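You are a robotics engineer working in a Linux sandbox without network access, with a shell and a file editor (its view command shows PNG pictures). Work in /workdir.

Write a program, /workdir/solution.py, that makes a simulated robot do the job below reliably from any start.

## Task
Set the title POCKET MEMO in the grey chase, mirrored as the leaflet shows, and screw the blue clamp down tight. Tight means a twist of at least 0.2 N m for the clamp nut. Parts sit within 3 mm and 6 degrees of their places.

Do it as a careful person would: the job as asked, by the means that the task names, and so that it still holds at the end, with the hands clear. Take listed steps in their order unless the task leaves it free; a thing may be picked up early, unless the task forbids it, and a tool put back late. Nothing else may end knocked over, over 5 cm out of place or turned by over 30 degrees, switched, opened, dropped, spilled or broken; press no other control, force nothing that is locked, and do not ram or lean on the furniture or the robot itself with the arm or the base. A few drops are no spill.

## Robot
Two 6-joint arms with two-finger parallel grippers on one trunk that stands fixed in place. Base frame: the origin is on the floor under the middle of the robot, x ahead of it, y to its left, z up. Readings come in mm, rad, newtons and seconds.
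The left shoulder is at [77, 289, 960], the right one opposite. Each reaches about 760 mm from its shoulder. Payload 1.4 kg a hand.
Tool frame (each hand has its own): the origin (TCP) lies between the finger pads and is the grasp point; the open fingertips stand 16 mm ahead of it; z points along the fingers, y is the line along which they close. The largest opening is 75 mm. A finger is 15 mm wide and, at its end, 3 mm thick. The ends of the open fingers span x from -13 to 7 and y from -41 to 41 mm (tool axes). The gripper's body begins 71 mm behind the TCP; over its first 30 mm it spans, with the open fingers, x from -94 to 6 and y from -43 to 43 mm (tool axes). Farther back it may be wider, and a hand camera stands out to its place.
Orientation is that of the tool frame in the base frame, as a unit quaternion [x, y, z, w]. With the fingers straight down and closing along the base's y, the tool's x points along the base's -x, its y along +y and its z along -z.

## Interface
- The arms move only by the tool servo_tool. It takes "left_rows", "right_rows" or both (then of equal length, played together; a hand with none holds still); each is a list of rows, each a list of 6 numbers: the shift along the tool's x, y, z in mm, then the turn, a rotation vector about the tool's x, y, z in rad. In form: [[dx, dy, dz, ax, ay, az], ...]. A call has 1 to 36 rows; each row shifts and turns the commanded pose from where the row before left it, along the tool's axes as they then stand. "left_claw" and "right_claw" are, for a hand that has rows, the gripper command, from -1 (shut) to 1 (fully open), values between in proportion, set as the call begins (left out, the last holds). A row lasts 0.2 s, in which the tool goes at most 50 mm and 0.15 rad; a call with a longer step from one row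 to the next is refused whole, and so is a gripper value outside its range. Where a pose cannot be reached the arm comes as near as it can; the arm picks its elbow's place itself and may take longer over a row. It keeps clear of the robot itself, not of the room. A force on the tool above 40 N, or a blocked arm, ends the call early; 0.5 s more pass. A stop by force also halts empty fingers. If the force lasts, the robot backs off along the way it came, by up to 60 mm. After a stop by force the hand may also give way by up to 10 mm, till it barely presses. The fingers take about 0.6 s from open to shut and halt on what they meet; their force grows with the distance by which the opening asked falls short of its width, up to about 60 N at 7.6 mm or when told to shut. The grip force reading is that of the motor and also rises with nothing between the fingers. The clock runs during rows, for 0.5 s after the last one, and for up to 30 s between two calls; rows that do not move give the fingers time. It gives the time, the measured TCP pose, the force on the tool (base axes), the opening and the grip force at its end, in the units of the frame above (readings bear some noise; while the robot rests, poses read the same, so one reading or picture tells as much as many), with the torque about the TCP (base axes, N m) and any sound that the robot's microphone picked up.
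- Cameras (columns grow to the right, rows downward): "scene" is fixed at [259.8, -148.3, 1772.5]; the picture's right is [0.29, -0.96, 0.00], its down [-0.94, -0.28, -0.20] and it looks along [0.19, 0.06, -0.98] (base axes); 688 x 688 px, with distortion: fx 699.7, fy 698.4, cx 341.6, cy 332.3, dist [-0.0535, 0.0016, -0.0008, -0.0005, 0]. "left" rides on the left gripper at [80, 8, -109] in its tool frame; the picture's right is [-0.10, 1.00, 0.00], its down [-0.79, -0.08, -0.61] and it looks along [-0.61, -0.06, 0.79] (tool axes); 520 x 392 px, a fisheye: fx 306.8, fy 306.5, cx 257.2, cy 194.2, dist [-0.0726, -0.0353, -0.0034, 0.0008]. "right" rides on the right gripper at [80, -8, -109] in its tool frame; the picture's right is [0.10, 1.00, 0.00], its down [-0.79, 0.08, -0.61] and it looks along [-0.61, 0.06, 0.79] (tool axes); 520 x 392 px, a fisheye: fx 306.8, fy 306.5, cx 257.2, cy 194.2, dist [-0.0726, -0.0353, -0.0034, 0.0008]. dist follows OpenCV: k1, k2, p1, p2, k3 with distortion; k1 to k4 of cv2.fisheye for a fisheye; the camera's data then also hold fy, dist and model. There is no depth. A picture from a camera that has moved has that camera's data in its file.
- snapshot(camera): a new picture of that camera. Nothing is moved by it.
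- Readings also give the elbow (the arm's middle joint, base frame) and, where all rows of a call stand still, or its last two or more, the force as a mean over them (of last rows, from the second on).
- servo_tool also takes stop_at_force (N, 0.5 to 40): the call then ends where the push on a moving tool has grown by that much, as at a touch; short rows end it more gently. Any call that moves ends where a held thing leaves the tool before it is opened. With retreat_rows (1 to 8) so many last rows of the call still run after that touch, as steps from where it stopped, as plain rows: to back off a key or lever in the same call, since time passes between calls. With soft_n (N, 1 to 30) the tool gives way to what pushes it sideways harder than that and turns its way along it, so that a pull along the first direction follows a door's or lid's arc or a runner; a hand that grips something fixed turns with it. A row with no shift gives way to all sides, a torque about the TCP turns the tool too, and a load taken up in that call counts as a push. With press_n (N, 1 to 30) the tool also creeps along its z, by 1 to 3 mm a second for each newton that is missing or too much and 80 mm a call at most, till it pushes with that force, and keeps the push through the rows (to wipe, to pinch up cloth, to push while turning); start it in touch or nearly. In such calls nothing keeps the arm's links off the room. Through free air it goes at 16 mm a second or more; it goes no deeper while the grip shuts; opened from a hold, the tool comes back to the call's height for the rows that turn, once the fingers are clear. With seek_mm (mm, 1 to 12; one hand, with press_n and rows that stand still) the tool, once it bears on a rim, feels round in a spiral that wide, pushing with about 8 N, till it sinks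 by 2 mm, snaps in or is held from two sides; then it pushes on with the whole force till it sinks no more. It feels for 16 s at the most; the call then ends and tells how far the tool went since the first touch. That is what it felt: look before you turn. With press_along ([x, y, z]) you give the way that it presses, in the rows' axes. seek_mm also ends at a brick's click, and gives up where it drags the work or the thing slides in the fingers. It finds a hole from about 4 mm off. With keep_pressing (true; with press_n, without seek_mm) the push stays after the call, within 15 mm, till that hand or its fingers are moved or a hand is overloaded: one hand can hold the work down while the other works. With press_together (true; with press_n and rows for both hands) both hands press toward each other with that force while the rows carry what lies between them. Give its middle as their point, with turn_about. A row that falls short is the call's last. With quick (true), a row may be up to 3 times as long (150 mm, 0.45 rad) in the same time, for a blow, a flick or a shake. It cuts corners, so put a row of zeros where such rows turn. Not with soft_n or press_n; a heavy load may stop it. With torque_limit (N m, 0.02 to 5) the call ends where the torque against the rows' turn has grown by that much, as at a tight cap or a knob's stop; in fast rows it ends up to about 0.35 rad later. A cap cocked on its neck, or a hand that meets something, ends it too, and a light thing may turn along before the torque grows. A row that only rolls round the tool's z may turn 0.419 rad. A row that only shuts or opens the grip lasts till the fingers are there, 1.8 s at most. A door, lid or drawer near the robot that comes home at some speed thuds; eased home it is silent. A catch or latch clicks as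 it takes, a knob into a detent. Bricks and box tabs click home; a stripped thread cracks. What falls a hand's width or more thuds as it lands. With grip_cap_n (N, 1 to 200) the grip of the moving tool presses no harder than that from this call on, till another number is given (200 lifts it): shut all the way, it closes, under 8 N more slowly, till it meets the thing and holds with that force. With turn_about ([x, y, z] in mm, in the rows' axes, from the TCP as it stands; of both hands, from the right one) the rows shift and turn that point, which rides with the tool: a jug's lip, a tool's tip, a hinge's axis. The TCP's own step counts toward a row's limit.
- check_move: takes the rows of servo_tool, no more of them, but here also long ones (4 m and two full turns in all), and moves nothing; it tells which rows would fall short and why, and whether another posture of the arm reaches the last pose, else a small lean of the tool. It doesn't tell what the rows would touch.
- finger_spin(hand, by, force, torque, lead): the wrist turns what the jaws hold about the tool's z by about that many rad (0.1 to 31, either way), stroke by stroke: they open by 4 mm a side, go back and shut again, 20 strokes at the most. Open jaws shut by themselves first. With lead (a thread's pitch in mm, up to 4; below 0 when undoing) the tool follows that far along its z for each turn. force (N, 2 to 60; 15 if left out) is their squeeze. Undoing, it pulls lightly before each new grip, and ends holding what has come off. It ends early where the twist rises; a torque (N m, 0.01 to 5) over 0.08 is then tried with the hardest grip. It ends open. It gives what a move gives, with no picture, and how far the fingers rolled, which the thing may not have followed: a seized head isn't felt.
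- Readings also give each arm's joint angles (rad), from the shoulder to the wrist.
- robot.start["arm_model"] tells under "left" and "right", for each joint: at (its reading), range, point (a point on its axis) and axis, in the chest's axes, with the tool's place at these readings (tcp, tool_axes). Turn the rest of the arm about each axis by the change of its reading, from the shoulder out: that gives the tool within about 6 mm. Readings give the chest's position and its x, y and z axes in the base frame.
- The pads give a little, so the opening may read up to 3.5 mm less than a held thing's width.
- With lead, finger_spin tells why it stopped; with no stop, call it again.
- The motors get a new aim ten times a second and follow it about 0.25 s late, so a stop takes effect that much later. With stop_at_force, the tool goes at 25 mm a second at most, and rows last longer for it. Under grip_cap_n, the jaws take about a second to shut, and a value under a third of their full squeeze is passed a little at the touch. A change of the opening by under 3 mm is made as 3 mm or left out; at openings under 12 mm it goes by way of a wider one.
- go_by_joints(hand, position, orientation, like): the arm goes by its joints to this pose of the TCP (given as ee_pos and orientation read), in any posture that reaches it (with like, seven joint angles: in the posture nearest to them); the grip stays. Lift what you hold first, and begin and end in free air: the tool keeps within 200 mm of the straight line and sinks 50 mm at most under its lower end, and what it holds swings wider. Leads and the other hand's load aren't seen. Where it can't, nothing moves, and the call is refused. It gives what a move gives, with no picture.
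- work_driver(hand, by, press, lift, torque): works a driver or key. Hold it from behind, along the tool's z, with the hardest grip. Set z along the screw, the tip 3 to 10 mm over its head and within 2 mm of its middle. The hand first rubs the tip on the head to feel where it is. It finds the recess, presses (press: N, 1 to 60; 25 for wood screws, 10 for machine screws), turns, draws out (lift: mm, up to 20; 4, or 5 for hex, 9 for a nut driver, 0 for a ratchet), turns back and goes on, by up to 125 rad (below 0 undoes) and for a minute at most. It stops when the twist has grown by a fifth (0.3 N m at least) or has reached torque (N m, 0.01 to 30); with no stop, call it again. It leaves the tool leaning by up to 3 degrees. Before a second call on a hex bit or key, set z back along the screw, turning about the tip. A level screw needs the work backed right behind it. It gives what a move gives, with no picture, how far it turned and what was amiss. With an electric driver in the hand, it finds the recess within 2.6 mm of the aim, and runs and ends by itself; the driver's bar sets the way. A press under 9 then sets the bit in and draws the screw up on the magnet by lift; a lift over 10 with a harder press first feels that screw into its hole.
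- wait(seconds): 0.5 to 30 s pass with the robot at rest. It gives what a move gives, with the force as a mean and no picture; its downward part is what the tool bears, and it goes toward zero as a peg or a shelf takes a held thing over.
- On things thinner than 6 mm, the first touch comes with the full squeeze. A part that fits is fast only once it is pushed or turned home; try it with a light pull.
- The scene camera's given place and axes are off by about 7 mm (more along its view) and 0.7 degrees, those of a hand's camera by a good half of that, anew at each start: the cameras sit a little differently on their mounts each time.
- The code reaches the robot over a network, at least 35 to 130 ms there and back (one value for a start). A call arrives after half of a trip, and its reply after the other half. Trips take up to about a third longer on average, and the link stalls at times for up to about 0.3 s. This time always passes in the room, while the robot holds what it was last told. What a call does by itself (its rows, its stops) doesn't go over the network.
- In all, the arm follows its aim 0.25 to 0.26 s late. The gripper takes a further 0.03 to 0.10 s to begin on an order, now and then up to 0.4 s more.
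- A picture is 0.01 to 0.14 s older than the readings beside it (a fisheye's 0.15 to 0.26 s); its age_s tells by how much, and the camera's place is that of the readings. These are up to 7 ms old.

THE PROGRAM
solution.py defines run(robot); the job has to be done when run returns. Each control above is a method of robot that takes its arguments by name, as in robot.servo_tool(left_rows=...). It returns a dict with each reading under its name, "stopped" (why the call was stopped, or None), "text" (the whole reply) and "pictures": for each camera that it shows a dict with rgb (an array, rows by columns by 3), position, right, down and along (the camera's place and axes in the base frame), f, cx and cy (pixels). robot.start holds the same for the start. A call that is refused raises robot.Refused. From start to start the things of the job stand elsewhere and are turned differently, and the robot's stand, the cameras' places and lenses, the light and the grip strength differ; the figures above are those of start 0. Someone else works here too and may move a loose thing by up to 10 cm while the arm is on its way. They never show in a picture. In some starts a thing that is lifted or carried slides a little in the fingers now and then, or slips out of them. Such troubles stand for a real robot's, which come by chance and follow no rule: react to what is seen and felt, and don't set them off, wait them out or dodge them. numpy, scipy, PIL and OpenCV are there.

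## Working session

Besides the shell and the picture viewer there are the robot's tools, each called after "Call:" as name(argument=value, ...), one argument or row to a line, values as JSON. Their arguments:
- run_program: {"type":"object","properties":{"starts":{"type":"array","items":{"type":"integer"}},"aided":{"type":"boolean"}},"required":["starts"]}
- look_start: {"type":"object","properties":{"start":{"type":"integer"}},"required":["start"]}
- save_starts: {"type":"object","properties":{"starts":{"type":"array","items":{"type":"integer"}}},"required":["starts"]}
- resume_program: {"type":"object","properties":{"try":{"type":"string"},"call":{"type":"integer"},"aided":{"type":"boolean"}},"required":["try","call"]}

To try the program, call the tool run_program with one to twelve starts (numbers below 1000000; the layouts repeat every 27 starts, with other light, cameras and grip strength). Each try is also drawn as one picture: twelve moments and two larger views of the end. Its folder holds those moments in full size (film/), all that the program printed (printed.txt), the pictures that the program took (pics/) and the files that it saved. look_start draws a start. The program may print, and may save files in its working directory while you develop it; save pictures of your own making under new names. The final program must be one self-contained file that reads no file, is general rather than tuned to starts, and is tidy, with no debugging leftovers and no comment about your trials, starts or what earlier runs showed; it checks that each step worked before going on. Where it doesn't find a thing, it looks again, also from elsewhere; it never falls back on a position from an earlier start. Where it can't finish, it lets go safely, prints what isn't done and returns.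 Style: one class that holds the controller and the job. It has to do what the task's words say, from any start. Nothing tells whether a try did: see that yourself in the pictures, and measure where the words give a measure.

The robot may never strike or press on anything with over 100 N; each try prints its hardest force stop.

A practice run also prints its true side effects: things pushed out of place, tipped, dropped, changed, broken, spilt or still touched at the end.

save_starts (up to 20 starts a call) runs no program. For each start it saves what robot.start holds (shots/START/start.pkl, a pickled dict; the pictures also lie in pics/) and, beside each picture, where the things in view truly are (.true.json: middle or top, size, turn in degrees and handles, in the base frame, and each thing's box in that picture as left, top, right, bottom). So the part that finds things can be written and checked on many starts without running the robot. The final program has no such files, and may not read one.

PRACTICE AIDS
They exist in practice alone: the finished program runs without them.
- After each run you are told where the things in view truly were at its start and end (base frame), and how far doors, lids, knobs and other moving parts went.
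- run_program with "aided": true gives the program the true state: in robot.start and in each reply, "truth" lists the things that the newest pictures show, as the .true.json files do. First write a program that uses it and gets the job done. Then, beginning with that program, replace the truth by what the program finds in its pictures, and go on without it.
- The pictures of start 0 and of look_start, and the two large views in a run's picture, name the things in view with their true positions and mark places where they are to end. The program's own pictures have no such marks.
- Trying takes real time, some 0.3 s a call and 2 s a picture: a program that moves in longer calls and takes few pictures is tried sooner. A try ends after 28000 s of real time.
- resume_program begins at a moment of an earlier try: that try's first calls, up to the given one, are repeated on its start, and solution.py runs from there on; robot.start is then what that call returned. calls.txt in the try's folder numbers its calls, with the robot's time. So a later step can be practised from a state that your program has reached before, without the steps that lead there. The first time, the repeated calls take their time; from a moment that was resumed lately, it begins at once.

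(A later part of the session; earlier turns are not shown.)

```bash
cd /workdir/dev; cat p5.py
```

```text
# ---------------------------------------------------------------- the controller and the job

WEIGHT = dict(chase=13.5, clamp=.8, nut=.4, spacer=.2)    # N; a letter weighs as the nut does
HOLES = dict(clamp=np.array([HOLE[0], 0, CLAMP[1, 0, 2]]), nut=-Z * NUT_HEIGHT / 2)
MOUTH = -9.            # where a block's leading face comes down: beside the outer rail, short of the middle one
OUTER_LOOKS = ((-8, 570, 860, 25, 0), (-8, 520, 860, 15, 0), (-8, 450, 860, 5, 0), (-8, 380, 880, -5, 0),
               (-8, 270, 880, -10, 0), (0, 400, 860, 0, -85))    # swing, reach, height, pitch and roll
INNER_LOOKS = ((40, 270, 880, -10, 0), (38, 380, 880, -5, 0), (35, 450, 860, 5, 0), (32, 520, 860, 15, 0),
               (27, 570, 860, 25, 0), (20, 480, 850, 0, 85))
PARK, DRAWN_IN = (-25, 300, 900, 0, 0), (0, 330, 900, 0, 0)


def posture(hand, swing, out, height, pitch, roll):
    """The joints for a tool this far out, with swing and roll counted inward, in degrees."""
    swing, roll = -SIDE[hand] * radians([swing, roll])
    place = SHOULDER[hand] + about(Z, swing) @ (out, 0, 0)
    return inverse(hand, frame(tool_axes(swing + roll, radians(pitch)), [*place[:2], height]))


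def eased(count):
    return (1 - np.cos(pi * np.arange(1, count + 1) / count)) / 2


def paced(hand, waypoints, pace):
    """Joints for each row of a smooth move through the waypoints, at up to pace mm a row."""
    fine = np.vstack([np.linspace(a, b, 20, endpoint=False) for a, b in zip(waypoints, waypoints[1:])] + [waypoints[-1]])
    steps = between(forward(hand, fine[:-1]), forward(hand, fine[1:]))
    rows = np.r_[0, np.cumsum(np.maximum(norm(steps[:, :3], axis=1) / pace, norm(steps[:, 3:], axis=1) / .0031 / pace))]
    speeds = np.minimum.reduce([np.arange(1, int(rows[-1]) + 4), np.arange(int(rows[-1]) + 3, 0, -1), np.full(int(rows[-1]) + 3, 3)])
    return np.stack([np.interp(np.cumsum(speeds) / speeds.sum() * rows[-1], rows, joint) for joint in fine.T], 1)


def require(condition, trouble):
    if not condition:
        raise RuntimeError(trouble)


class Typesetter:
    """Drives the two soft arms by what their cameras see, and does the job with them."""

    def __init__(self, robot):
        self.robot = robot
        self.arms = [Record(hand=hand, errors=0 * ERRORS, learnt=0 * ERRORS, doubt=ERRORS, green=None, q=None,
                            play=0 * PLAY, leads=np.outer([-1, 1], FRICTION + PLAY), load=0., held=None) for hand in SIDE]
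        self.things, self.chase, self.ground, self.setter, self.surveys = [], None, None, None, 0
        self.note(robot.start)
        for arm in self.arms:
            arm.command, arm.parked = arm.q, False
            arm.mount = arm.given = inv(forward(arm.hand, arm.q)) @ self.camera_pose(robot.start['pictures'][arm.hand])

    # ------------------------------------------------------------ moving

    def note(self, reply):
        for arm in self.arms:
            R = Rotation.from_quat(reply[arm.hand + '_orientation']).as_matrix()
            q = inverse(arm.hand, frame(R, reply[arm.hand + '_ee_pos']))
            if arm.q is not None:
                arm.play = np.clip(arm.play + q - arm.q, -PLAY, PLAY)
            arm.q, arm.opening = q, reply[arm.hand + '_grip_width']

    def call(self, name, **arguments):
        reply = getattr(self.robot, name)(**arguments)
        self.note(reply)
        return reply

    def tool(self, arm):
        return true_tool(arm.hand, arm.q - arm.play, arm.errors)

    def resync(self, arm):
        """Makes the commanded pose known again, by sending the arm to where it is."""
        q = np.clip(arm.q + self.sag(arm, arm.q) * arm.load, LOWEST, HIGHEST)
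        pose = forward(arm.hand, q)
        self.call('go_by_joints', hand=arm.hand, position=pose[:3, 3].tolist(),
                  orientation=Rotation.from_matrix(pose[:3, :3]).as_quat().tolist())
        arm.command = q

    def sag(self, arm, q):
        """How far each newton in the hand pulls the joints off their command."""
        return jacobian(arm.hand, q)[2] / STIFFNESS

    def commands(self, arm, path, loads=None):
        """The commands that draw the joints along the path against their friction and the load."""
        path = np.vstack([arm.q - arm.play, path])
        loads = np.r_[arm.load, np.full(len(path) - 1, arm.load) if loads is None else loads]
        sags = [self.sag(arm, q) * load if load else 0 for q, load in zip(path, loads)]
        lead, commands = np.clip(arm.command - path[0] - sags[0], *arm.leads), []
        for i, q in enumerate(path):
            ahead = path[i:] - path[max(i - 1, 0)]
            way = ahead[(abs(ahead) > 1.2e-3).argmax(0), range(6)]
            lead = np.where(abs(way) > 1.2e-3, np.where(way > 0, arm.leads[1], arm.leads[0]), lead)
            commands.append(q + lead + sags[i])
        arm.load = loads[-1]
        return np.clip(commands, LOWEST, HIGHEST)

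    def play(self, plans, opening=None):
        """Runs the arms' commands together, a row each; a row that is too long is split."""
        count = max(len(commands) for _, commands in plans)
        table = np.stack([np.vstack([arm.command, commands] + [commands[-1]] * (count - len(commands)))
                          for arm, commands in plans], 1)
        while True:
            poses = np.stack([forward(arm.hand, table[:, i]) for i, (arm, _) in enumerate(plans)], 1)
            rows = between(np.eye(4), inv(poses[:-1]) @ poses[1:])
            long = np.flatnonzero(((norm(rows[..., :3], axis=2) > 49) | (norm(rows[..., 3:], axis=2) > .148)).any(1))
            if not len(long):
                break
            table = np.insert(table, long + 1, (table[long] + table[long + 1]) / 2, 0)
        for start in range(0, len(rows), 36):
            orders = {arm.hand + '_rows': rows[start:start + 36, i].tolist() for i, (arm, _) in enumerate(plans)}
            if opening is not None:
                orders.update({arm.hand + '_claw': min(opening / 37.5 - 1, 1) for arm, _ in plans})
            reply = self.call('servo_tool', **orders)
            for i, (arm, _) in enumerate(plans):
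                arm.command = table[min(start + 36, len(rows)), i]
            astray = [arm for arm, _ in plans if reply['stopped'] or abs(arm.command - arm.q).max() > .3 + arm.load / 40]
            for arm in astray:
                arm.load *= arm.opening > 3
                self.resync(arm)
            require(not astray, reply['stopped'] or 'an arm has not followed its way')

    def set_fingers(self, arm, opening):
        self.play([(arm, [arm.command])], opening)

    def glide(self, arm, *goals, pace=9., free=True):
        """Moves the tool in straight lines; a move through free air shows how far the joints trail."""
        before, poses = arm.q, []
        for start, goal in zip((self.tool(arm),) + goals, goals):
            step = between(start, goal)
            poses += list(nudged(start, eased(int(max(norm(step[:3]) / pace, norm(step[3:]) / .07)) + 2)[:, None] * step))
        path = solve(arm, np.array(poses))
        require(leeway(path[-1]) > min(leeway(before), 0) - .03, 'a place is out of reach')
        self.play([(arm, self.commands(arm, np.vstack([path, path[-1]])))])
        if free and not arm.load:
            for joint in np.flatnonzero(abs(path[-1] - path[len(path) // 2]) > 4e-3):
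                way = int(path[-1, joint] > path[len(path) // 2, joint])
                trail = (arm.command - arm.q + arm.play)[joint] * (2 * way - 1)
                if (arm.q - before)[joint] * (2 * way - 1) > 0:
                    arm.leads[way, joint] += .25 * (np.clip(trail, 0, 2.5 * FRICTION[joint]) * (2 * way - 1) - arm.leads[way, joint])

    def lift(self, arm, height, **manner):
        self.glide(arm, shifted(self.tool(arm), height * Z), **manner)

    def weigh(self, arm, load):
        """Takes a load up or lets it down, staying in place."""
        loads = np.linspace(arm.load, load, int(abs(load - arm.load) / 2.5) + 2)[1:]
        self.play([(arm, self.commands(arm, np.tile(arm.q - arm.play, (len(loads), 1)), loads))])

    def by_wrist(self, arm, point, moves):
        """The joints' steps that shift a carried point across and turn it, by the wrist alone."""
        change = jacobian(arm.hand, arm.q)[:, 3:]
        across = (change[:3] + np.cross(change[3:].T, point - self.tool(arm)[:3, 3]).T)[:2]
        return np.asarray(moves) @ inv(np.vstack([across, change[5]])).T @ np.eye(3, 6, 3)

    def route(self, arm, goal):
        """Waypoints to the goal's joints, drawn in and up as far as the things between require."""
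        ends = np.array([arm.q - arm.play, goal])
        drawn = np.where([1, 0, 0, 0, 0, 1], ends, posture(arm.hand, *DRAWN_IN))
        if self.ground is None:
            return ends
        heights, points = self.heights(arm.held), hand_points(arm.opening + 10, 0)
        if arm.held:
            points = np.vstack([points, carry(arm.carried, SHAPES[arm.held.kind].points)])
        for share in (0, .2, .4, .7, 1):
            waypoints = np.vstack([ends[0], ends + share * (drawn - ends), ends[1]])
            poses = true_tool(arm.hand, paced(arm.hand, waypoints, 10), arm.errors)
            away = np.minimum(*(norm(between(poses[end], poses) * (1, 1, 1, 90, 90, 90), axis=1) for end in (0, -1)))
            if (room(heights, shifted(poses, -np.minimum(away / 3, 12)[:, None] * Z), points) >= np.clip(away / 8 - 1, 0, 3.5)).all():
                break
        return waypoints

    def swing(self, goals, opening=None):
        """Sends arms to new joints at speed."""
        self.play([(arm, self.commands(arm, paced(arm.hand, self.route(arm, q), 40))) for arm, q in goals], opening)
        for arm, _ in goals:
            arm.parked = False

    def park(self, arms):
        arms = [arm for arm in arms if not arm.parked]
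        if arms:
            self.swing([(arm, posture(arm.hand, *PARK)) for arm in arms])
        for arm in arms:
            arm.parked = True

    def travel(self, arm, goal, opening=None):
        self.park([other for other in self.arms if other is not arm])
        q = solve(arm, goal)
        require(leeway(q) > -.03, 'a place is out of reach')
        self.swing([(arm, q)], opening)

    # ------------------------------------------------------------ seeing

    @staticmethod
    def camera_pose(picture):
        axes = np.array([picture['right'], picture['down'], picture['along']]).T
        return frame(Rotation.from_matrix(axes).as_matrix(), picture['position'])

    def rest(self):
        """Waits until the arms stand still, as a picture is older than the readings."""
        for _ in range(5):
            before = [self.tool(arm) for arm in self.arms]
            self.call('wait', seconds=.5)
            if max(norm(between(pose, self.tool(arm))[:3]) for pose, arm in zip(before, self.arms)) < 1:
                break

    def snap(self, arm):
        picture = self.robot.snapshot(camera=arm.hand)['pictures'][arm.hand]
        view = Record(arm=arm, rgb=picture['rgb'], tone=toned(picture['rgb']), field=None, slack=0 * SLACK,
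                      focal=np.array([picture['f'], picture['fy']]), centre=np.array([picture['cx'], picture['cy']]),
                      dist=picture['dist'], q=inverse(arm.hand, self.camera_pose(picture) @ inv(arm.given)) - arm.play)
        self.develop(view)
        return view

    @staticmethod
    def develop(view):
        aim(view)
        view.tool = view.pose @ inv(view.arm.mount)
        view.free = free_pixels(view, view.tool, view.arm.opening, 3)

    def look(self, arm):
        self.rest()
        return self.snap(arm)

    def heights(self, without=None):
        return relief(self.ground, [thing for thing in self.things if thing is not without])

    def survey(self):
        """Looks over the whole table with both hands, each time from other places, and finds all anew."""
        views, change = [], np.array([5, -22, 0, 0, 8]) * (0, 1, .5, 1.5)[self.surveys % 4]
        self.surveys += 1
        self.park(self.arms if self.ground else [])
        for looks in zip(OUTER_LOOKS + INNER_LOOKS, INNER_LOOKS + OUTER_LOOKS):
            self.swing([(arm, posture(arm.hand, *(look + change))) for arm, look in zip(self.arms, looks)], 75)
            self.rest()
            views += [self.snap(arm) for arm in self.arms]
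        for arm in self.arms:
            own = [view for view in views if view.arm is arm]
            if arm.mount is arm.given:
                mount = fit_mount(own, arm.given)
                require(mount is not None, "the fingers can't be made out")
                arm.mount = mount
            for view in own:
                self.develop(view)
            arm.green = table_hue(own)
        letters = calibrate(views)
        if self.ground is None:
            require(len(letters) > 3, 'too few letters are in sight')
            for arm in self.arms:
                arm.learnt, arm.doubt = arm.errors.copy(), ERRORS / 30
        self.find_all(views)

    def find_all(self, views):
        hues, odd, seen = overview(views)
        boards, chase = find_boards(views, hues), find_chase(views, hues)
        seated = [thing for thing in self.things if thing.seat is not None]
        if self.chase:
            again = search(in_sight(views, self.chase.pose[:3, 3], 4), 'chase', self.chase.pose, 8, radians(4), seated)
            chase = again if again.score > .3 and not (chase and chase.score > again.score + .1) else chase
        require(chase and chase.score > .3, 'the chase is not in sight')
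        self.chase = part(chase)
        self.things = [self.chase] + seated
        self.move_seated()
        self.ground = chart(hues, seen, boards, self.things)
        if not any(thing.kind == 'clamp' for thing in seated):
            clamp = find_clamp(views, hues, self.ground)
            self.things += [part(clamp)] if clamp and clamp.score > .35 else []
            self.ground = chart(hues, seen, boards, self.things)
        self.things = take_stock(find_pieces(views, odd, self.ground, self.things), self.things)

    def move_seated(self):
        for thing in self.things:
            if thing.seat is not None:
                thing.pose = self.chase.pose @ thing.seat

    def track(self, view, thing, reach=7, turn=radians(10)):
        """Finds a part again in a near view, about where it should be."""
        guess, others = thing.pose, around([other for other in self.things if other is not thing], thing.pose)
        if abs(guess[2, :3]).max() > .985:
            levels = [self.chase.pose[2, 3]] if thing.seat is not None else TABLE + levels_near(self.ground, guess[:3, 3])
            guess = rested(thing.kind, levelled(guess), levels)
        fit = search([view], thing.kind, guess, reach, turn * (thing.kind != 'nut'), others)
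        require(fit.score > (.25 if thing is self.chase else .36) and fit.count > min(.25 * len(SHAPES[thing.kind].points), 100),
                f'the {thing.kind} is not where it was')
        thing.pose = fit.pose
< truncated lines 285-322 >
... {thing.kind}')
                tolerance += .8
            height = 0 if norm(miss[:2]) < 4 and abs(miss[5]) < .1 else height
            self.glide(arm, shifted(goal, height * Z))
        else:
            require(False, f"the hand doesn't get to the {thing.kind}")
        arm.carried = inv(view.tool) @ goal @ grip.carried
        arm.carried[1, 3] = grip.carried[1, 3]
        arm.carried[:3, :3] = grip.carried[:3, :3]
        self.set_fingers(arm, 0)
        require(abs(arm.opening - grip.width + 1.3) < (5.5 if thing.kind == 'block' else 3.3),
                f'the fingers have missed the {thing.kind}')
        arm.held, arm.width = thing, arm.opening + 1.3

    def pick(self, grip, thing):
        self.take(grip, thing)
        grip.arm.load = WEIGHT.get(thing.kind, WEIGHT['nut'])
        self.lift(grip.arm, HOVER)
        self.check_grip(self.look(grip.arm))

    def release(self, arm, gap=11):
        """Opens the fingers a little and draws the hand up."""
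        self.weigh(arm, 0)
        arm.held.pose, arm.held = self.tool(arm) @ arm.carried, None
        self.set_fingers(arm, arm.width + gap)
        self.lift(arm, HOVER)

    def put(self, arm, tool):
        """Sets what the arm holds down on the table."""
        thing = arm.held
        self.travel(arm, shifted(tool, HOVER * Z))
        self.check_grip(self.look(arm))
        for depth in (1, 3):
            self.glide(arm, shifted(tool, (TABLE - depth - extent(thing.kind, tool @ arm.carried)[0]) * Z), free=False)
            if extent(thing.kind, self.tool(arm) @ arm.carried)[0] < TABLE + 2:
                break
        self.release(arm)
        thing.pose = levelled(thing.pose)
        self.track(self.look(arm), thing, 9, radians(20))

    def spots(self, thing, heights, keep_out=False):
        near = SHOULDER[self.setter.hand][:2] + (280, -100 * SIDE[self.setter.hand])
        return free_spots(thing.kind, self.ground, heights, covered([self.chase], 12) | keep_out, near, 60)

    def stage(self, thing, keep_out=False):
        """Brings a part nearer to standing upright, in the open, and turned as the setter needs it."""
        heights, best = self.heights(thing), None
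        spots = self.spots(thing, heights, keep_out)
        for grip in sorted((grip for arm in self.arms for grip in grips(arm, thing, heights)), key=lambda grip: grip.cost):
            if best and grip.cost > best.total - 1.5:
                break
            place = set_down(grip, thing, spots, heights, self.setter)
            if place and (not best or grip.cost + place.cost < best.total):
                best = Record(grip=grip, place=place, total=grip.cost + place.cost)
        require(best, f'no hand gets at the {thing.kind}')
        self.pick(best.grip, thing)
        best.grip.carried = best.grip.arm.carried
        self.put(best.grip.arm, (set_down(best.grip, thing, spots, heights, self.setter) or best.place).tool)

    # ------------------------------------------------------------ the chase

    def site_chase(self):
        """Brings the chase to where one arm reaches all of it well."""
        for _ in range(12):
            self.setter = min(self.arms, key=lambda arm: awkwardness(arm, self.chase.pose))
            if awkwardness(self.setter, self.chase.pose) < 2.5 + self.surveys / 2:
                return
            heights, best = self.heights(self.chase), None
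            holds = [grip for arm in self.arms for grip in grips(arm, self.chase, heights)]
            pieces = [thing for thing in self.things if thing is not self.chase and thing.seat is None]
            for site in sorted(sites(self.arms, self.ground, pieces), key=lambda site: site.cost):
                if best and site.cost > best.total - 3:
                    break
                for grip in holds:
                    way = haul(grip, self.chase, site, heights)
                    if way and (not best or site.cost + grip.cost + way.cost < best.total):
                        best = Record(site=site, grip=grip, way=way, total=site.cost + grip.cost + way.cost)
            require(best, "the chase can't be brought within reach")
            self.setter = min(self.arms, key=lambda arm: awkwardness(arm, best.site.pose))
            if best.site.blockers:
                self.stage(best.site.blockers[0], footprint(best.site.pose, CHASE[0], 22))
            else:
                self.carry_chase(best.grip, best.way)
        require(False, "the chase doesn't come to its place")

    def carry_chase(self, grip, way):
        arm = grip.arm
        self.take(grip, self.chase)
        self.weigh(arm, WEIGHT['chase'])
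        for _ in range(3):
            self.glide(arm, shifted(way.tools[0], way.lift * Z), pace=6)
            sag = self.sag(arm, arm.q)
            arm.load += (way.tools[0, 2, 3] + way.lift - self.tool(arm)[2, 3]) / (sag ** 2 @ STIFFNESS)
            require(7 < arm.load < 22, "the chase doesn't come up")
            if self.tool(arm)[2, 3] > way.tools[0, 2, 3] + way.lift - 4:
                break
        path = solve(arm, shifted(way.tools, way.lift * Z))
        self.play([(arm, self.commands(arm, paced(arm.hand, np.vstack([arm.q - arm.play, path[1:]]), 18)))])
        self.glide(arm, way.tools[-1], pace=5)
        self.release(arm, 10)
        self.track(self.look(arm), self.chase, 14, radians(7))

    # ------------------------------------------------------------ setting

    def fetch(self, kind):
        """Gets a part of this kind into the setter's hand, held for setting."""
        for _ in range(6):
            fitting = [thing for thing in self.things if thing.kind == kind and thing.seat is None]
            if not fitting and kind in GLYPHS:
                unread = [thing for thing in self.things if thing.kind == 'block']
                require(unread, f'no {kind} is in sight')
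                self.identify(unread[0])
                continue
            require(fitting, f'no {kind} is in sight')
            for thing in fitting:
                if kind == 'O' and thing.pose[2, 2] > .9 and not thing.nick:
                    self.find_nick(thing)
            options = [(thing, *setting_grips(self.setter, thing, thing.pose[None], self.heights(thing))) for thing in fitting]
            thing, (tool,), (cost,) = min(options, key=lambda option: option[2][0])
            if cost > 2.2:
                self.stage(thing)
                continue
            width, carried = setting_width(kind), inv(setting_grip(kind))
            thing.pose = tool @ carried
            self.pick(Record(arm=self.setter, tool=tool, opening=width + 16, width=width, carried=carried), thing)
            return thing
        require(False, f"the {kind} doesn't come to hand")

    def peek(self, point, yaws):
        """A near view of a point, looking along one of the yaws as nearly as an arm can."""
        yaw, turn, pitch, height = grid(yaws, span(1.6, .2), radians(np.arange(0, 41, 10)), [35, 50]).reshape(-1, 4).T
        R = tool_axes(yaw + turn, pitch)
        tools = frame(R, point + R @ (-15, 0, 0) + height[:, None] * Z)
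        rooms = room(self.heights(), shifted(tools, -8 * Z), hand_points(75, 75))
        costs = [unease(leeway(solve(arm, tools)), rooms) + 2 * turn ** 2 + 3 * (pitch - .4) ** 2 + height / 50 for arm in self.arms]
        arm, best = np.unravel_index(np.argmin(costs), np.shape(costs))
        require(np.isfinite(costs[arm][best]), 'a place is out of sight')
        self.travel(self.arms[arm], tools[best], 75)
        return self.look(self.arms[arm])

    def identify(self, thing):
        """Reads the letter on a block that doesn't stand upright, or else turns the block up."""
        for _ in range(2):
            view = self.peek(thing.pose[:3, 3], [heading(-thing.pose[:3, 2])])
            named = name_block([view], self.track(view, thing), around(self.things, thing.pose))
            thing.kind, thing.pose = named.kind, named.pose
            if named.kind != 'block':
                return
        self.stage(thing)

    def find_nick(self, thing):
        """Tells which way round a standing O is, from the groove in one of its sides."""
        for swerve in (0, .4, -.4):
            view = self.peek(thing.pose[:3, 3], heading(thing.pose[:3, 1]) + swerve + np.array([0, pi]))
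            self.track(view, thing)
            side = np.sign(carry(inv(thing.pose), view.pose[:3, 3])[1])
            thing.nick += side * np.clip((.035 - nick_depth(view, thing.pose, side)) / .035, -1.5, 1.5)
            if abs(thing.nick) >= 1:
                break
        thing.pose, thing.nick = thing.pose @ frame(ROLLS[0 if thing.nick > 0 else 2]), 1

    def sight(self, arm):
        """Sees the part in the hand and the chase in one picture, and returns the part's pose in the chase."""
        view = self.look(arm)
        self.check_grip(view)
        self.track(view, self.chase, 5, radians(2))
        return inv(self.chase.pose) @ arm.held.pose

    def steer(self, arm, *places, pace=5, free=False):
        """Takes the part in the hand through these places in the chase, and tells what it lacks to the last."""
        self.glide(arm, *(self.chase.pose @ frame(p=place) @ inv(arm.carried) for place in places), pace=pace, free=free)
        return places[-1] - (inv(self.chase.pose) @ self.tool(arm) @ arm.carried)[:3, 3]

    def hover(self, arm, place, tolerance):
        """Brings the part in the hand over a place in the chase."""
        above = np.add(place, 32 * Z)
        self.travel(arm, self.chase.pose @ frame(p=above) @ inv(arm.carried))
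        for _ in range(4):
            miss = between(self.sight(arm), frame(p=above))
            if norm(miss[:2]) < tolerance and abs(miss[5]) < .07:
                return
            self.steer(arm, above, pace=9, free=True)
        require(False, f"the {arm.held.kind} doesn't come over the chase")

    def set_block(self, kind, seat):
        """Lowers a block before its slot's mouth, leans it on the outer rail and slides it home along that."""
        arm, thing = self.setter, self.fetch(kind)
        home, outward = seat[:3, 3], np.sign(seat[1, 3]) * Y
        mouth = np.array([MOUTH - WIDTH[kind] / 2, home[1], home[2] + 4])
        self.hover(arm, mouth - 4 * outward, 6)
        for lean in (3.5, 5, 2):
            require(self.steer(arm, mouth - 4 * outward, pace=7)[2] > -4, f'the {kind} stands on something')
            if self.steer(arm, mouth + lean * outward, mouth + lean * outward + 13 * X, pace=4)[0] < 4.5:
                break
            self.steer(arm, mouth - 4 * outward)
            self.sight(arm)
        else:
            require(False, f"the {kind} doesn't go into its slot")
        self.steer(arm, home + 3 * Z, home + 8 * X - Z)
        self.release(arm, 8)
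        self.confirm(arm, thing, seat)

    def hole_place(self, arm):
        """Where the hole in the underside of the held part is in the chase, as the joints tell."""
        return carry(inv(self.chase.pose) @ self.tool(arm) @ arm.carried, HOLES[arm.held.kind])

    def rub(self, arm, base, shifts):
        """Bears down as the joints base would, and moves the held hole through these shifts by the wrist."""
        hole = carry(self.chase.pose, self.hole_place(arm))
        moves = np.c_[shifts, np.zeros(len(shifts))] @ self.chase.pose[:3, :3].T * (1, 1, 0)
        self.play([(arm, self.commands(arm, base + self.by_wrist(arm, hole, moves)))])
        return self.hole_place(arm)

    def find_stud(self, arm):
        """Rests the held part on the stud beside its hole, and rubs it across till it sinks."""
        hole, beside = HOLES[arm.held.kind], STUD - 5.5 * X
        self.hover(arm, beside - hole - 16 * Z, 5)
        self.steer(arm, beside - hole + 7 * Z)
        self.sight(arm)
        self.steer(arm, beside - hole - 4 * Z, pace=3)
        self.sight(arm)
        start, before = self.hole_place(arm), np.zeros(2)
        base = solve(arm, shifted(self.tool(arm), -4 * Z))
        for stroke in range(18):
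            shift = np.array([.8 * stroke, 4.5 * (-1) ** stroke - start[1]])
            place = self.rub(arm, base, before + eased(3)[:, None] * (shift - before))
            before = shift
            if place[2] < start[2] - 2:
                return True
        return False

    def set_clamp(self, seat):
        arm, thing = self.setter, self.fetch('clamp')
        for _ in range(4):
            if self.find_stud(arm):
                break
            self.lift(arm, 20)
        else:
            require(False, "the clamp doesn't go over the stud")
        self.sight(arm)
        for _ in range(4):
            if self.steer(arm, seat[:3, 3] + max(self.hole_place(arm)[2] - 10, -3) * Z, pace=3)[2] < -2 and self.hole_place(arm)[2] < 3:
                break
        self.sight(arm)
        self.release(arm, 8)
        self.confirm(arm, thing, seat)

    def set_nut(self, seat):
        arm, thing = self.setter, self.fetch('nut')
        for _ in range(4):
            if self.find_stud(arm):
                break
            self.lift(arm, 20)
        self.sight(arm)
        self.steer(arm, STUD - HOLES['nut'] - 8 * Z, pace=3)
        self.sight(arm)
        for _ in range(4):
            reply = self.call('finger_spin', hand=arm.hand, by=25, lead=1, torque=.3)
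            self.track(self.look(arm), self.chase, 8, radians(6))
            self.hole_place(arm)
        self.resync(arm)
        self.release(arm, 8)
        self.confirm(arm, thing, seat)

    def confirm(self, arm, thing, seat):
        """Sees that a part stands in its seat, and notes how."""
        view = self.look(arm)
        self.track(view, self.chase, 5, radians(2))
        thing.seat, thing.pose = seat, self.chase.pose @ seat
        try:
            self.track(view, thing, 4, radians(5))
        except RuntimeError:
            thing.seat = None
            raise
        thing.seat = inv(self.chase.pose) @ thing.pose

    def recover(self):
        """Lets go of what the hands hold and draws them up."""
        for arm in self.arms:
            if arm.held:
                arm.load = 0
                self.release(arm)
            elif self.tool(arm)[2, 3] < TABLE + 70:
                self.set_fingers(arm, arm.opening + 8)
                self.lift(arm, HOVER)

    def work(self):
        todo, lost = list(seats()), True
        for arm in self.arms:
            self.resync(arm)
        for _ in range(20):
            try:
                if lost:
                    self.recover()
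                    self.survey()
                self.site_chase()
                while todo:
                    kind, seat = todo[0]
                    self.set_clamp(seat) if kind == 'clamp' else self.set_nut(seat) if kind == 'nut' else self.set_block(kind, seat)
                    todo.pop(0)
                break
            except RuntimeError as trouble:
                print('Trying again:', trouble)
        self.park(self.arms)


def run(robot):
    Typesetter(robot).work()
```

```bash
cd /workdir/dev; sed -n 283,326p p5.py; cat p4.py
```

```text
                f'the {thing.kind} is not where it was')
        thing.pose = fit.pose
        if thing is self.chase:
            self.move_seated()
        return fit

    def check_grip(self, view):
        """Sees how the part sits between the fingers."""
        arm, thing, axes = view.arm, view.arm.held, view.tool[:3, :3]
        require(abs(arm.opening - arm.width + 1.3) < 3, f'the {thing.kind} has slipped out of the fingers')
        spread = np.kron(np.eye(2), axes) @ np.diag([1, .4, 1.5, *radians([.5, 2, .5])])
        guess = view.tool @ arm.carried
        shifts = grid(span(4, 1), span(1, 1), span(7, 1)).reshape(-1, 3)
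        turns = span(radians(24), radians(4))
        support, count = sweep([view], thing.kind, guess, turns, shifts @ axes.T, axis=axes[:, 1])
        merit = support / (count + 10) - .002 * (shifts ** 2 @ (2, 1, .5)) - .5 * turns[:, None] ** 2
        turn, shift = np.unravel_index(merit.argmax(), merit.shape)
        fit = refine([view], thing.kind, nudged(guess, np.r_[axes @ shifts[shift], turns[turn] * axes[:, 1]]), spread)
        if fit.score > .35:
            arm.carried = inv(view.tool) @ fit.pose
        thing.pose = view.tool @ arm.carried
        return fit

    # ------------------------------------------------------------ taking and putting

    def take(self, grip, thing):
        """Comes down on a part, correcting by sight, and shuts the fingers on it."""
        arm, planned = grip.arm, thing.pose
        self.travel(arm, shifted(grip.tool, HOVER * Z), grip.opening)
        height, tolerance = HOVER, np.array([1.6, 2.5, 1.8])
        for _ in range(7):
            view = self.look(arm)
            self.track(view, thing, 9 if height else 4)
            change = between(planned, thing.pose) * (1, 1, 1, 0, 0, 1)
            goal = nudged(planned, change) @ inv(planned) @ grip.tool
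            miss = between(view.tool, shifted(goal, height * Z))
            if not height:
                if (abs(miss[:3] @ goal[:3, :3]) < tolerance).all() and abs(miss[5]) < .05:
                    break
                require(miss[2] > -7, f'the fingers stand on something at the {thing.kind}')
                tolerance += .8
            height = 0 if norm(miss[:2]) < 4 and abs(miss[5]) < .1 else height
            self.glide(arm, shifted(goal, height * Z))
        else:


# ---------------------------------------------------------------- planning grips

MARGINS = (1, 3, 6, 10)                 # sideways room that a hand may be left
PITCHES = radians([-39, 45])            # beyond these the hand's body or camera meets the table
HOVER = 38.                             # how far above its goal a hand stops to look
HANDLES = dict(clamp=CLAMP[0], chase=np.array([[-3.4, -6.35, 0], [19.4, 6.35, RAIL]]))


def handle(kind):
    """The box by which a part is gripped."""
    return HANDLES.get(kind, SHAPES[kind].bounds)


def twins(thing):
    """The turns that leave a part as it is."""
    flips = rot(pi * np.array([0 * Z, Z, X, Y]))
    if thing.kind == 'nut':
        return frame((about(Z, radians(np.arange(0, 360, 15)))[:, None] @ flips[::2]).reshape(-1, 3, 3))
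    return frame(flips[:4 if thing.kind == 'spacer' else 2 if thing.kind == 'O' and abs(thing.nick) < 1 else 1])


def levelled(pose):
    """The pose laid on its nearest face."""
    R = pose[..., :3, :3]
    axis = abs(R[..., 2:, :]).argmax(-1)[..., None]
    up = np.take_along_axis(R * np.sign(R[..., 2:, :]), axis, -1)[..., 0]
    turn = np.cross(up, Z)
    return nudged(pose, np.concatenate([0 * turn, turn / np.sinc(np.arccos(np.minimum(up[..., 2:], 1)) / pi)], -1))


def relief(ground, things):
    """The heights to clear, widened by each of the margins."""
    height = np.float32(ground.height)
    for thing in things:
        for box in SHAPES[thing.kind].boxes if thing.kind in HANDLES else [handle(thing.kind)]:
            np.maximum(height, carry(thing.pose, corners(box))[:, 2].max() - TABLE, out=height, where=footprint(thing.pose, box))
    return np.stack([cv2.dilate(height, disc(margin)) for margin in MARGINS], -1) + TABLE


def hand_points(opening, width):
    """Points on the hand's outside, and on the way that its fingers close."""
    points = []
    for z in (16, 11, 5, -3, -13, -22, -31, -41, -51, -61, -70):
        (flat, thick, _), (flare, _, _) = ([np.interp(-z, -side[:, 2], column) for column in side.T]
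                                           for side in (FINGER[::2], FINGER[1::2]))
        across = [width / 2, opening / 2, opening / 2 + thick]
        points.append(grid(np.linspace(flare, flat, int((flat - flare) / 8) + 2), np.r_[across, np.negative(across)], [z]))
    points += [grid(np.arange(-96, 10, 8), span(48, 8), [-69]), grid([-97], span(48, 8), [-85, -101, -130]),
               grid([64, 80, 97], span(24, 8), [-92, -109, -126])]
    return np.vstack([part.reshape(-1, 3) for part in points])


def room(heights, poses, points):
    """For each pose of these points, how many of the margins they keep."""
    points = carry(poses, points)
    return (points[..., 2:] > lookup(heights, points) + 1).all(-2).sum(-1)


def reach(arm, poses):
    """The leeway that the arm has at the poses and above them."""
    return np.minimum(leeway(solve(arm, poses)), leeway(solve(arm, shifted(poses, HOVER * Z))))


def unease(leeways, rooms):
    """The cost of working near the joints' limits or near other things."""
    return np.where(leeways > .03, .1 / np.maximum(leeways, .03), np.inf) + np.array([np.inf, 3, 1, .3, 0])[rooms]


def grip_pose(kind, pose, yaw, pitch, depth, ahead=0.):
    """The tool's pose that has the fingertips this deep below the top of the part's handle."""
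    box, R = handle(kind), tool_axes(yaw, pitch)
    place = carry(pose, box.mean(0) + 2.5 * Z * (abs(pose[2, 2]) < .7)) - R[..., 2] * 11 - (R[..., 0].T * ahead).T
    place[..., 2] = extent(kind, pose)[1] - depth - (R[..., 2, :] @ (FINGER[:2] * (1, 0, 1)).T).min(-1)
    return frame(R, place)


def setting_grip(kind):
    """The tool's pose on a part for setting it: over its hole, or above the rails and just behind its leading face."""
    width, _, height = np.ptp(SHAPES[kind].bounds, axis=0)
    if kind == 'clamp':
        return shifted(grip_pose(kind, np.eye(4), pi, 0, height + 1), X * (HOLE[0] - CLAMP[0, :, 0].mean()))
    if kind == 'nut':
        return grip_pose(kind, np.eye(4), pi, 0, height - 3)
    return grip_pose(kind, np.eye(4), pi, 0, height - RAIL - .7, max(9 - width / 2, 1))


def setting_width(kind):
    return np.ptp(SHAPES[kind].boxes[-1, :, 1]) if kind == 'clamp' else np.ptp(SHAPES[kind].bounds[:, 1])


def setting_grips(arm, thing, poses, heights):
    """For each upright pose of a part, its best grip for setting and the cost of that."""
    width, poses = setting_width(thing.kind), poses[:, None] @ twins(thing)
    tools = levelled(poses) @ setting_grip(thing.kind)
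    leeways = np.where(poses[..., 2, 2] > .985, reach(arm, tools), 0)
    rooms = np.zeros(leeways.shape, int)
    rooms[leeways > .03] = room(heights, shifted(tools[leeways > .03], 3 * Z * (thing.kind == 'clamp')), hand_points(width + 16, width))
    costs = unease(leeways, rooms)
    best = np.arange(len(poses)), costs.argmin(1)
    return tools[best], costs[best]


def grips(arm, thing, heights):
    """The best way for the arm to take the part from each side, with the pitch that would then right it."""
    found, box, upright = [], handle(thing.kind), twins(thing)
    sides = [(pose, 1) for pose in thing.pose @ upright if pose[2, 2] > 0] if thing.kind == 'nut' else [
        (max(thing.pose @ upright, key=lambda pose: pose[2, 2]), axis) for axis in range(3)]
    for pose, axis in sides:
        if abs(pose[2, axis]) > (.1 if thing.kind == 'nut' else .3) or (thing.kind == 'chase' and axis != 1):
            continue
        width, height = np.ptp(box[:, axis]), abs(pose[2, :3]) @ np.ptp(box, axis=0)
        for closing in [pose[:3, axis]] if thing.kind == 'nut' else [pose[:3, axis], -pose[:3, axis]]:
            yaw = heading(np.cross(closing, Z))
            twists = [0] if thing.kind in ('nut', 'chase') else [0, -12, 12, -24, 24]
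            twist, pitch, depth, ahead = grid(radians(twists), np.linspace(*PITCHES, 15),
                                              np.linspace(min(height - 2.5, 13), 6.5, 3), [0, -3, 3]).reshape(-1, 4).T
            tools = grip_pose(thing.kind, pose, yaw + twist, pitch, depth, ahead)
            leeways, costs, openings = reach(arm, tools), np.full(len(tools), np.inf), np.zeros(len(tools))
            near = np.flatnonzero(leeways > .03)
            for extra in (13,) if thing.kind == 'chase' else (22, 15, 9):
                cost = unease(leeways[near], room(heights, tools[near], hand_points(width + extra, width))) + (22 - extra) / 8
                openings[near[cost < costs[near]]] = width + extra
                costs[near] = np.minimum(costs[near], cost)
            costs += pitch ** 2 + 20 * twist ** 2 + 15 / depth + abs(ahead) / 3
            ends = [pose, pose @ upright[2]] if thing.kind == 'spacer' and pose[2, 2] < .7 else [pose]
            rightings = [-np.arctan2(closing @ np.cross(end[:3, 2], Z), end[2, 2]) for end in ends if axis != 2]
            rightings = [turn for one in rightings for turn in ((pi / 2, -pi / 2) if abs(one) > 2.4 else (one,))]
            for righting in rightings + [0] * int(pose[2, 2] < .7):
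                left = abs(np.clip(pitch + righting, *PITCHES) - pitch - righting)
                total = costs + np.where(left < radians(13), 30 * left ** 2, np.inf)
                best = total.argmin()
                if np.isfinite(total[best]):
                    square = grip_pose(thing.kind, pose, yaw, pitch[best], depth[best], ahead[best])
                    found.append(Record(arm=arm, tool=tools[best], opening=openings[best], width=width, cost=total[best],
                                        carried=inv(square) @ thing.pose, pitch=np.clip(pitch[best] + righting, *PITCHES)))
    return sorted(found, key=lambda grip: grip.cost)


def free_spots(kind, ground, heights, keep_out, near, count):
    """Roomy places on the bare table, the nearest first."""
    free = ground.bare & ~keep_out & (heights[..., 0] <= TABLE)
    gap = cv2.distanceTransform(np.uint8(np.pad(free[1:], ((1, 0), (0, 0)))), cv2.DIST_L2, 5)
    spots = grid(np.arange(240, 640, 28), span(448, 28), [TABLE]).reshape(-1, 3)
    spots = spots[lookup(gap, spots) > norm(SHAPES[kind].high) + 14]
    costs = norm(spots[:, :2] - near, axis=1) / 100 + 60 / lookup(gap, spots)
    return spots[np.argsort(costs)[:count]], np.sort(costs)[:count]


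def set_down(grip, thing, spots, heights, setter):
    """The best place to put a part that is held so: ready for the setter's grip, or else as near to that as may be."""
    places, place_costs = (np.repeat(values, 15, 0) for values in spots)
    yaws = heading(places - SHOULDER[grip.arm.hand]) + np.tile(np.linspace(-2.1, 2.1, 15), len(spots[0]))
    tools = frame(tool_axes(yaws, grip.pitch))
    poses = tools @ grip.carried
    shifts = places - poses[:, :3, 3]
    shifts[:, 2] = TABLE - extent(thing.kind, poses[0])[0]
    tools, poses = shifted(tools, shifts), levelled(shifted(poses, shifts))
    leeways = reach(grip.arm, tools)
    near = np.flatnonzero(leeways > .06)
    if not len(near):
        return None
    tools, poses = tools[near], poses[near]
    rooms = room(heights, tools, hand_points(grip.width + 12, grip.width))
    costs = place_costs[near] + unease(leeways[near], rooms) + 15 * ((poses[0] @ twins(thing))[:, 2, 2].max() < .7)
    costs += np.minimum(2 * setting_grips(setter, thing, poses, heights)[1], 9)
    best = costs.argmin()
    return Record(tool=tools[best], pose=poses[best], cost=costs[best]) if np.isfinite(costs[best]) else None


# ---------------------------------------------------------------- planning the chase's place

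def seats():
    """The parts with their poses in the chase, in the leaflet's order."""
    for y, row in ((SLOT, 'POCKET'), (-SLOT, ['spacer', *'MEMO', 'spacer'])):
        for kind, end in zip(row, WALL - np.cumsum([WIDTH[kind] for kind in row])):
            yield kind, frame(p=(end + WIDTH[kind] / 2, y, SHAPES[kind].high[2]))
    yield 'clamp', frame(p=(STUD[0] - HOLE[0], 0, SHAPES['clamp'].high[2]))
    yield 'nut', frame(p=(*STUD[:2], np.ptp(CLAMP[1, :, 2]) + NUT_HEIGHT / 2))


def awkwardness(arm, poses):
    """How ill the arm works at a chase that lies so; it does best with the end wall facing its shoulder."""
    out = poses[..., :3, 3] - SHOULDER[arm.hand]
    askew = wrapped(heading(-poses[..., :3, 0]) - heading(out))
    return (askew / .35) ** 2 + (np.maximum(abs(norm(out[..., :2], axis=-1) - 345) - 25, 0) / 20) ** 2


def sites(arms, ground, pieces):
    """Places for the chase on the bare table, each with its cost and the pieces that stand in the way."""
    body = grid(span(95, 9.5), span(48, 9.6), [0]).reshape(-1, 3)
    for arm in arms:
        for swing, out, askew in grid(radians(np.arange(-25, 66, 5)), np.arange(310, 391, 20), span(1.5, .25)).reshape(-1, 3):
            swing *= -SIDE[arm.hand]
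            place = SHOULDER[arm.hand] + about(Z, swing) @ (out, 0, 0)
            pose = frame(about(Z, swing + askew + pi), [*place[:2], TABLE + RAIL])
            if lookup(ground.bare, carry(pose, body)).all():
                blockers = [piece for piece in pieces if (abs(carry(inv(pose), piece.pose[:3, 3])[:2])
                                                          < CHASE[0, 1, :2] + norm(SHAPES[piece.kind].high[:2]) + 14).all()]
                yield Record(pose=pose, blockers=blockers, cost=awkwardness(arm, pose) + 1.5 * len(blockers))


def haul(grip, chase, site, heights):
    """The tool's poses that carry the chase to the site clear of all, and how high that is; None if none do."""
    step = between(chase.pose, site.pose)
    body = grid(span(90, 9), span(43, 8.6), [0]).reshape(-1, 3)
    for turn in (step[5], step[5] - np.sign(step[5]) * 2 * pi):
        poses = nudged(levelled(chase.pose), np.linspace(0, 1, 25)[:, None] * np.r_[step[:2], 0, 0, 0, turn])
        lift = lookup(heights[..., -1], carry(poses, body)).max() - TABLE + 20
        tools = poses @ inv(levelled(chase.pose)) @ grip.tool
        if min(leeway(solve(grip.arm, shifted(tools, lift * Z))).min(), reach(grip.arm, tools[-1])) > .05:
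            return Record(tools=tools, lift=lift, cost=lift / 20 + norm(step[:2]) / 150 + abs(turn) / 3)
    return None
```

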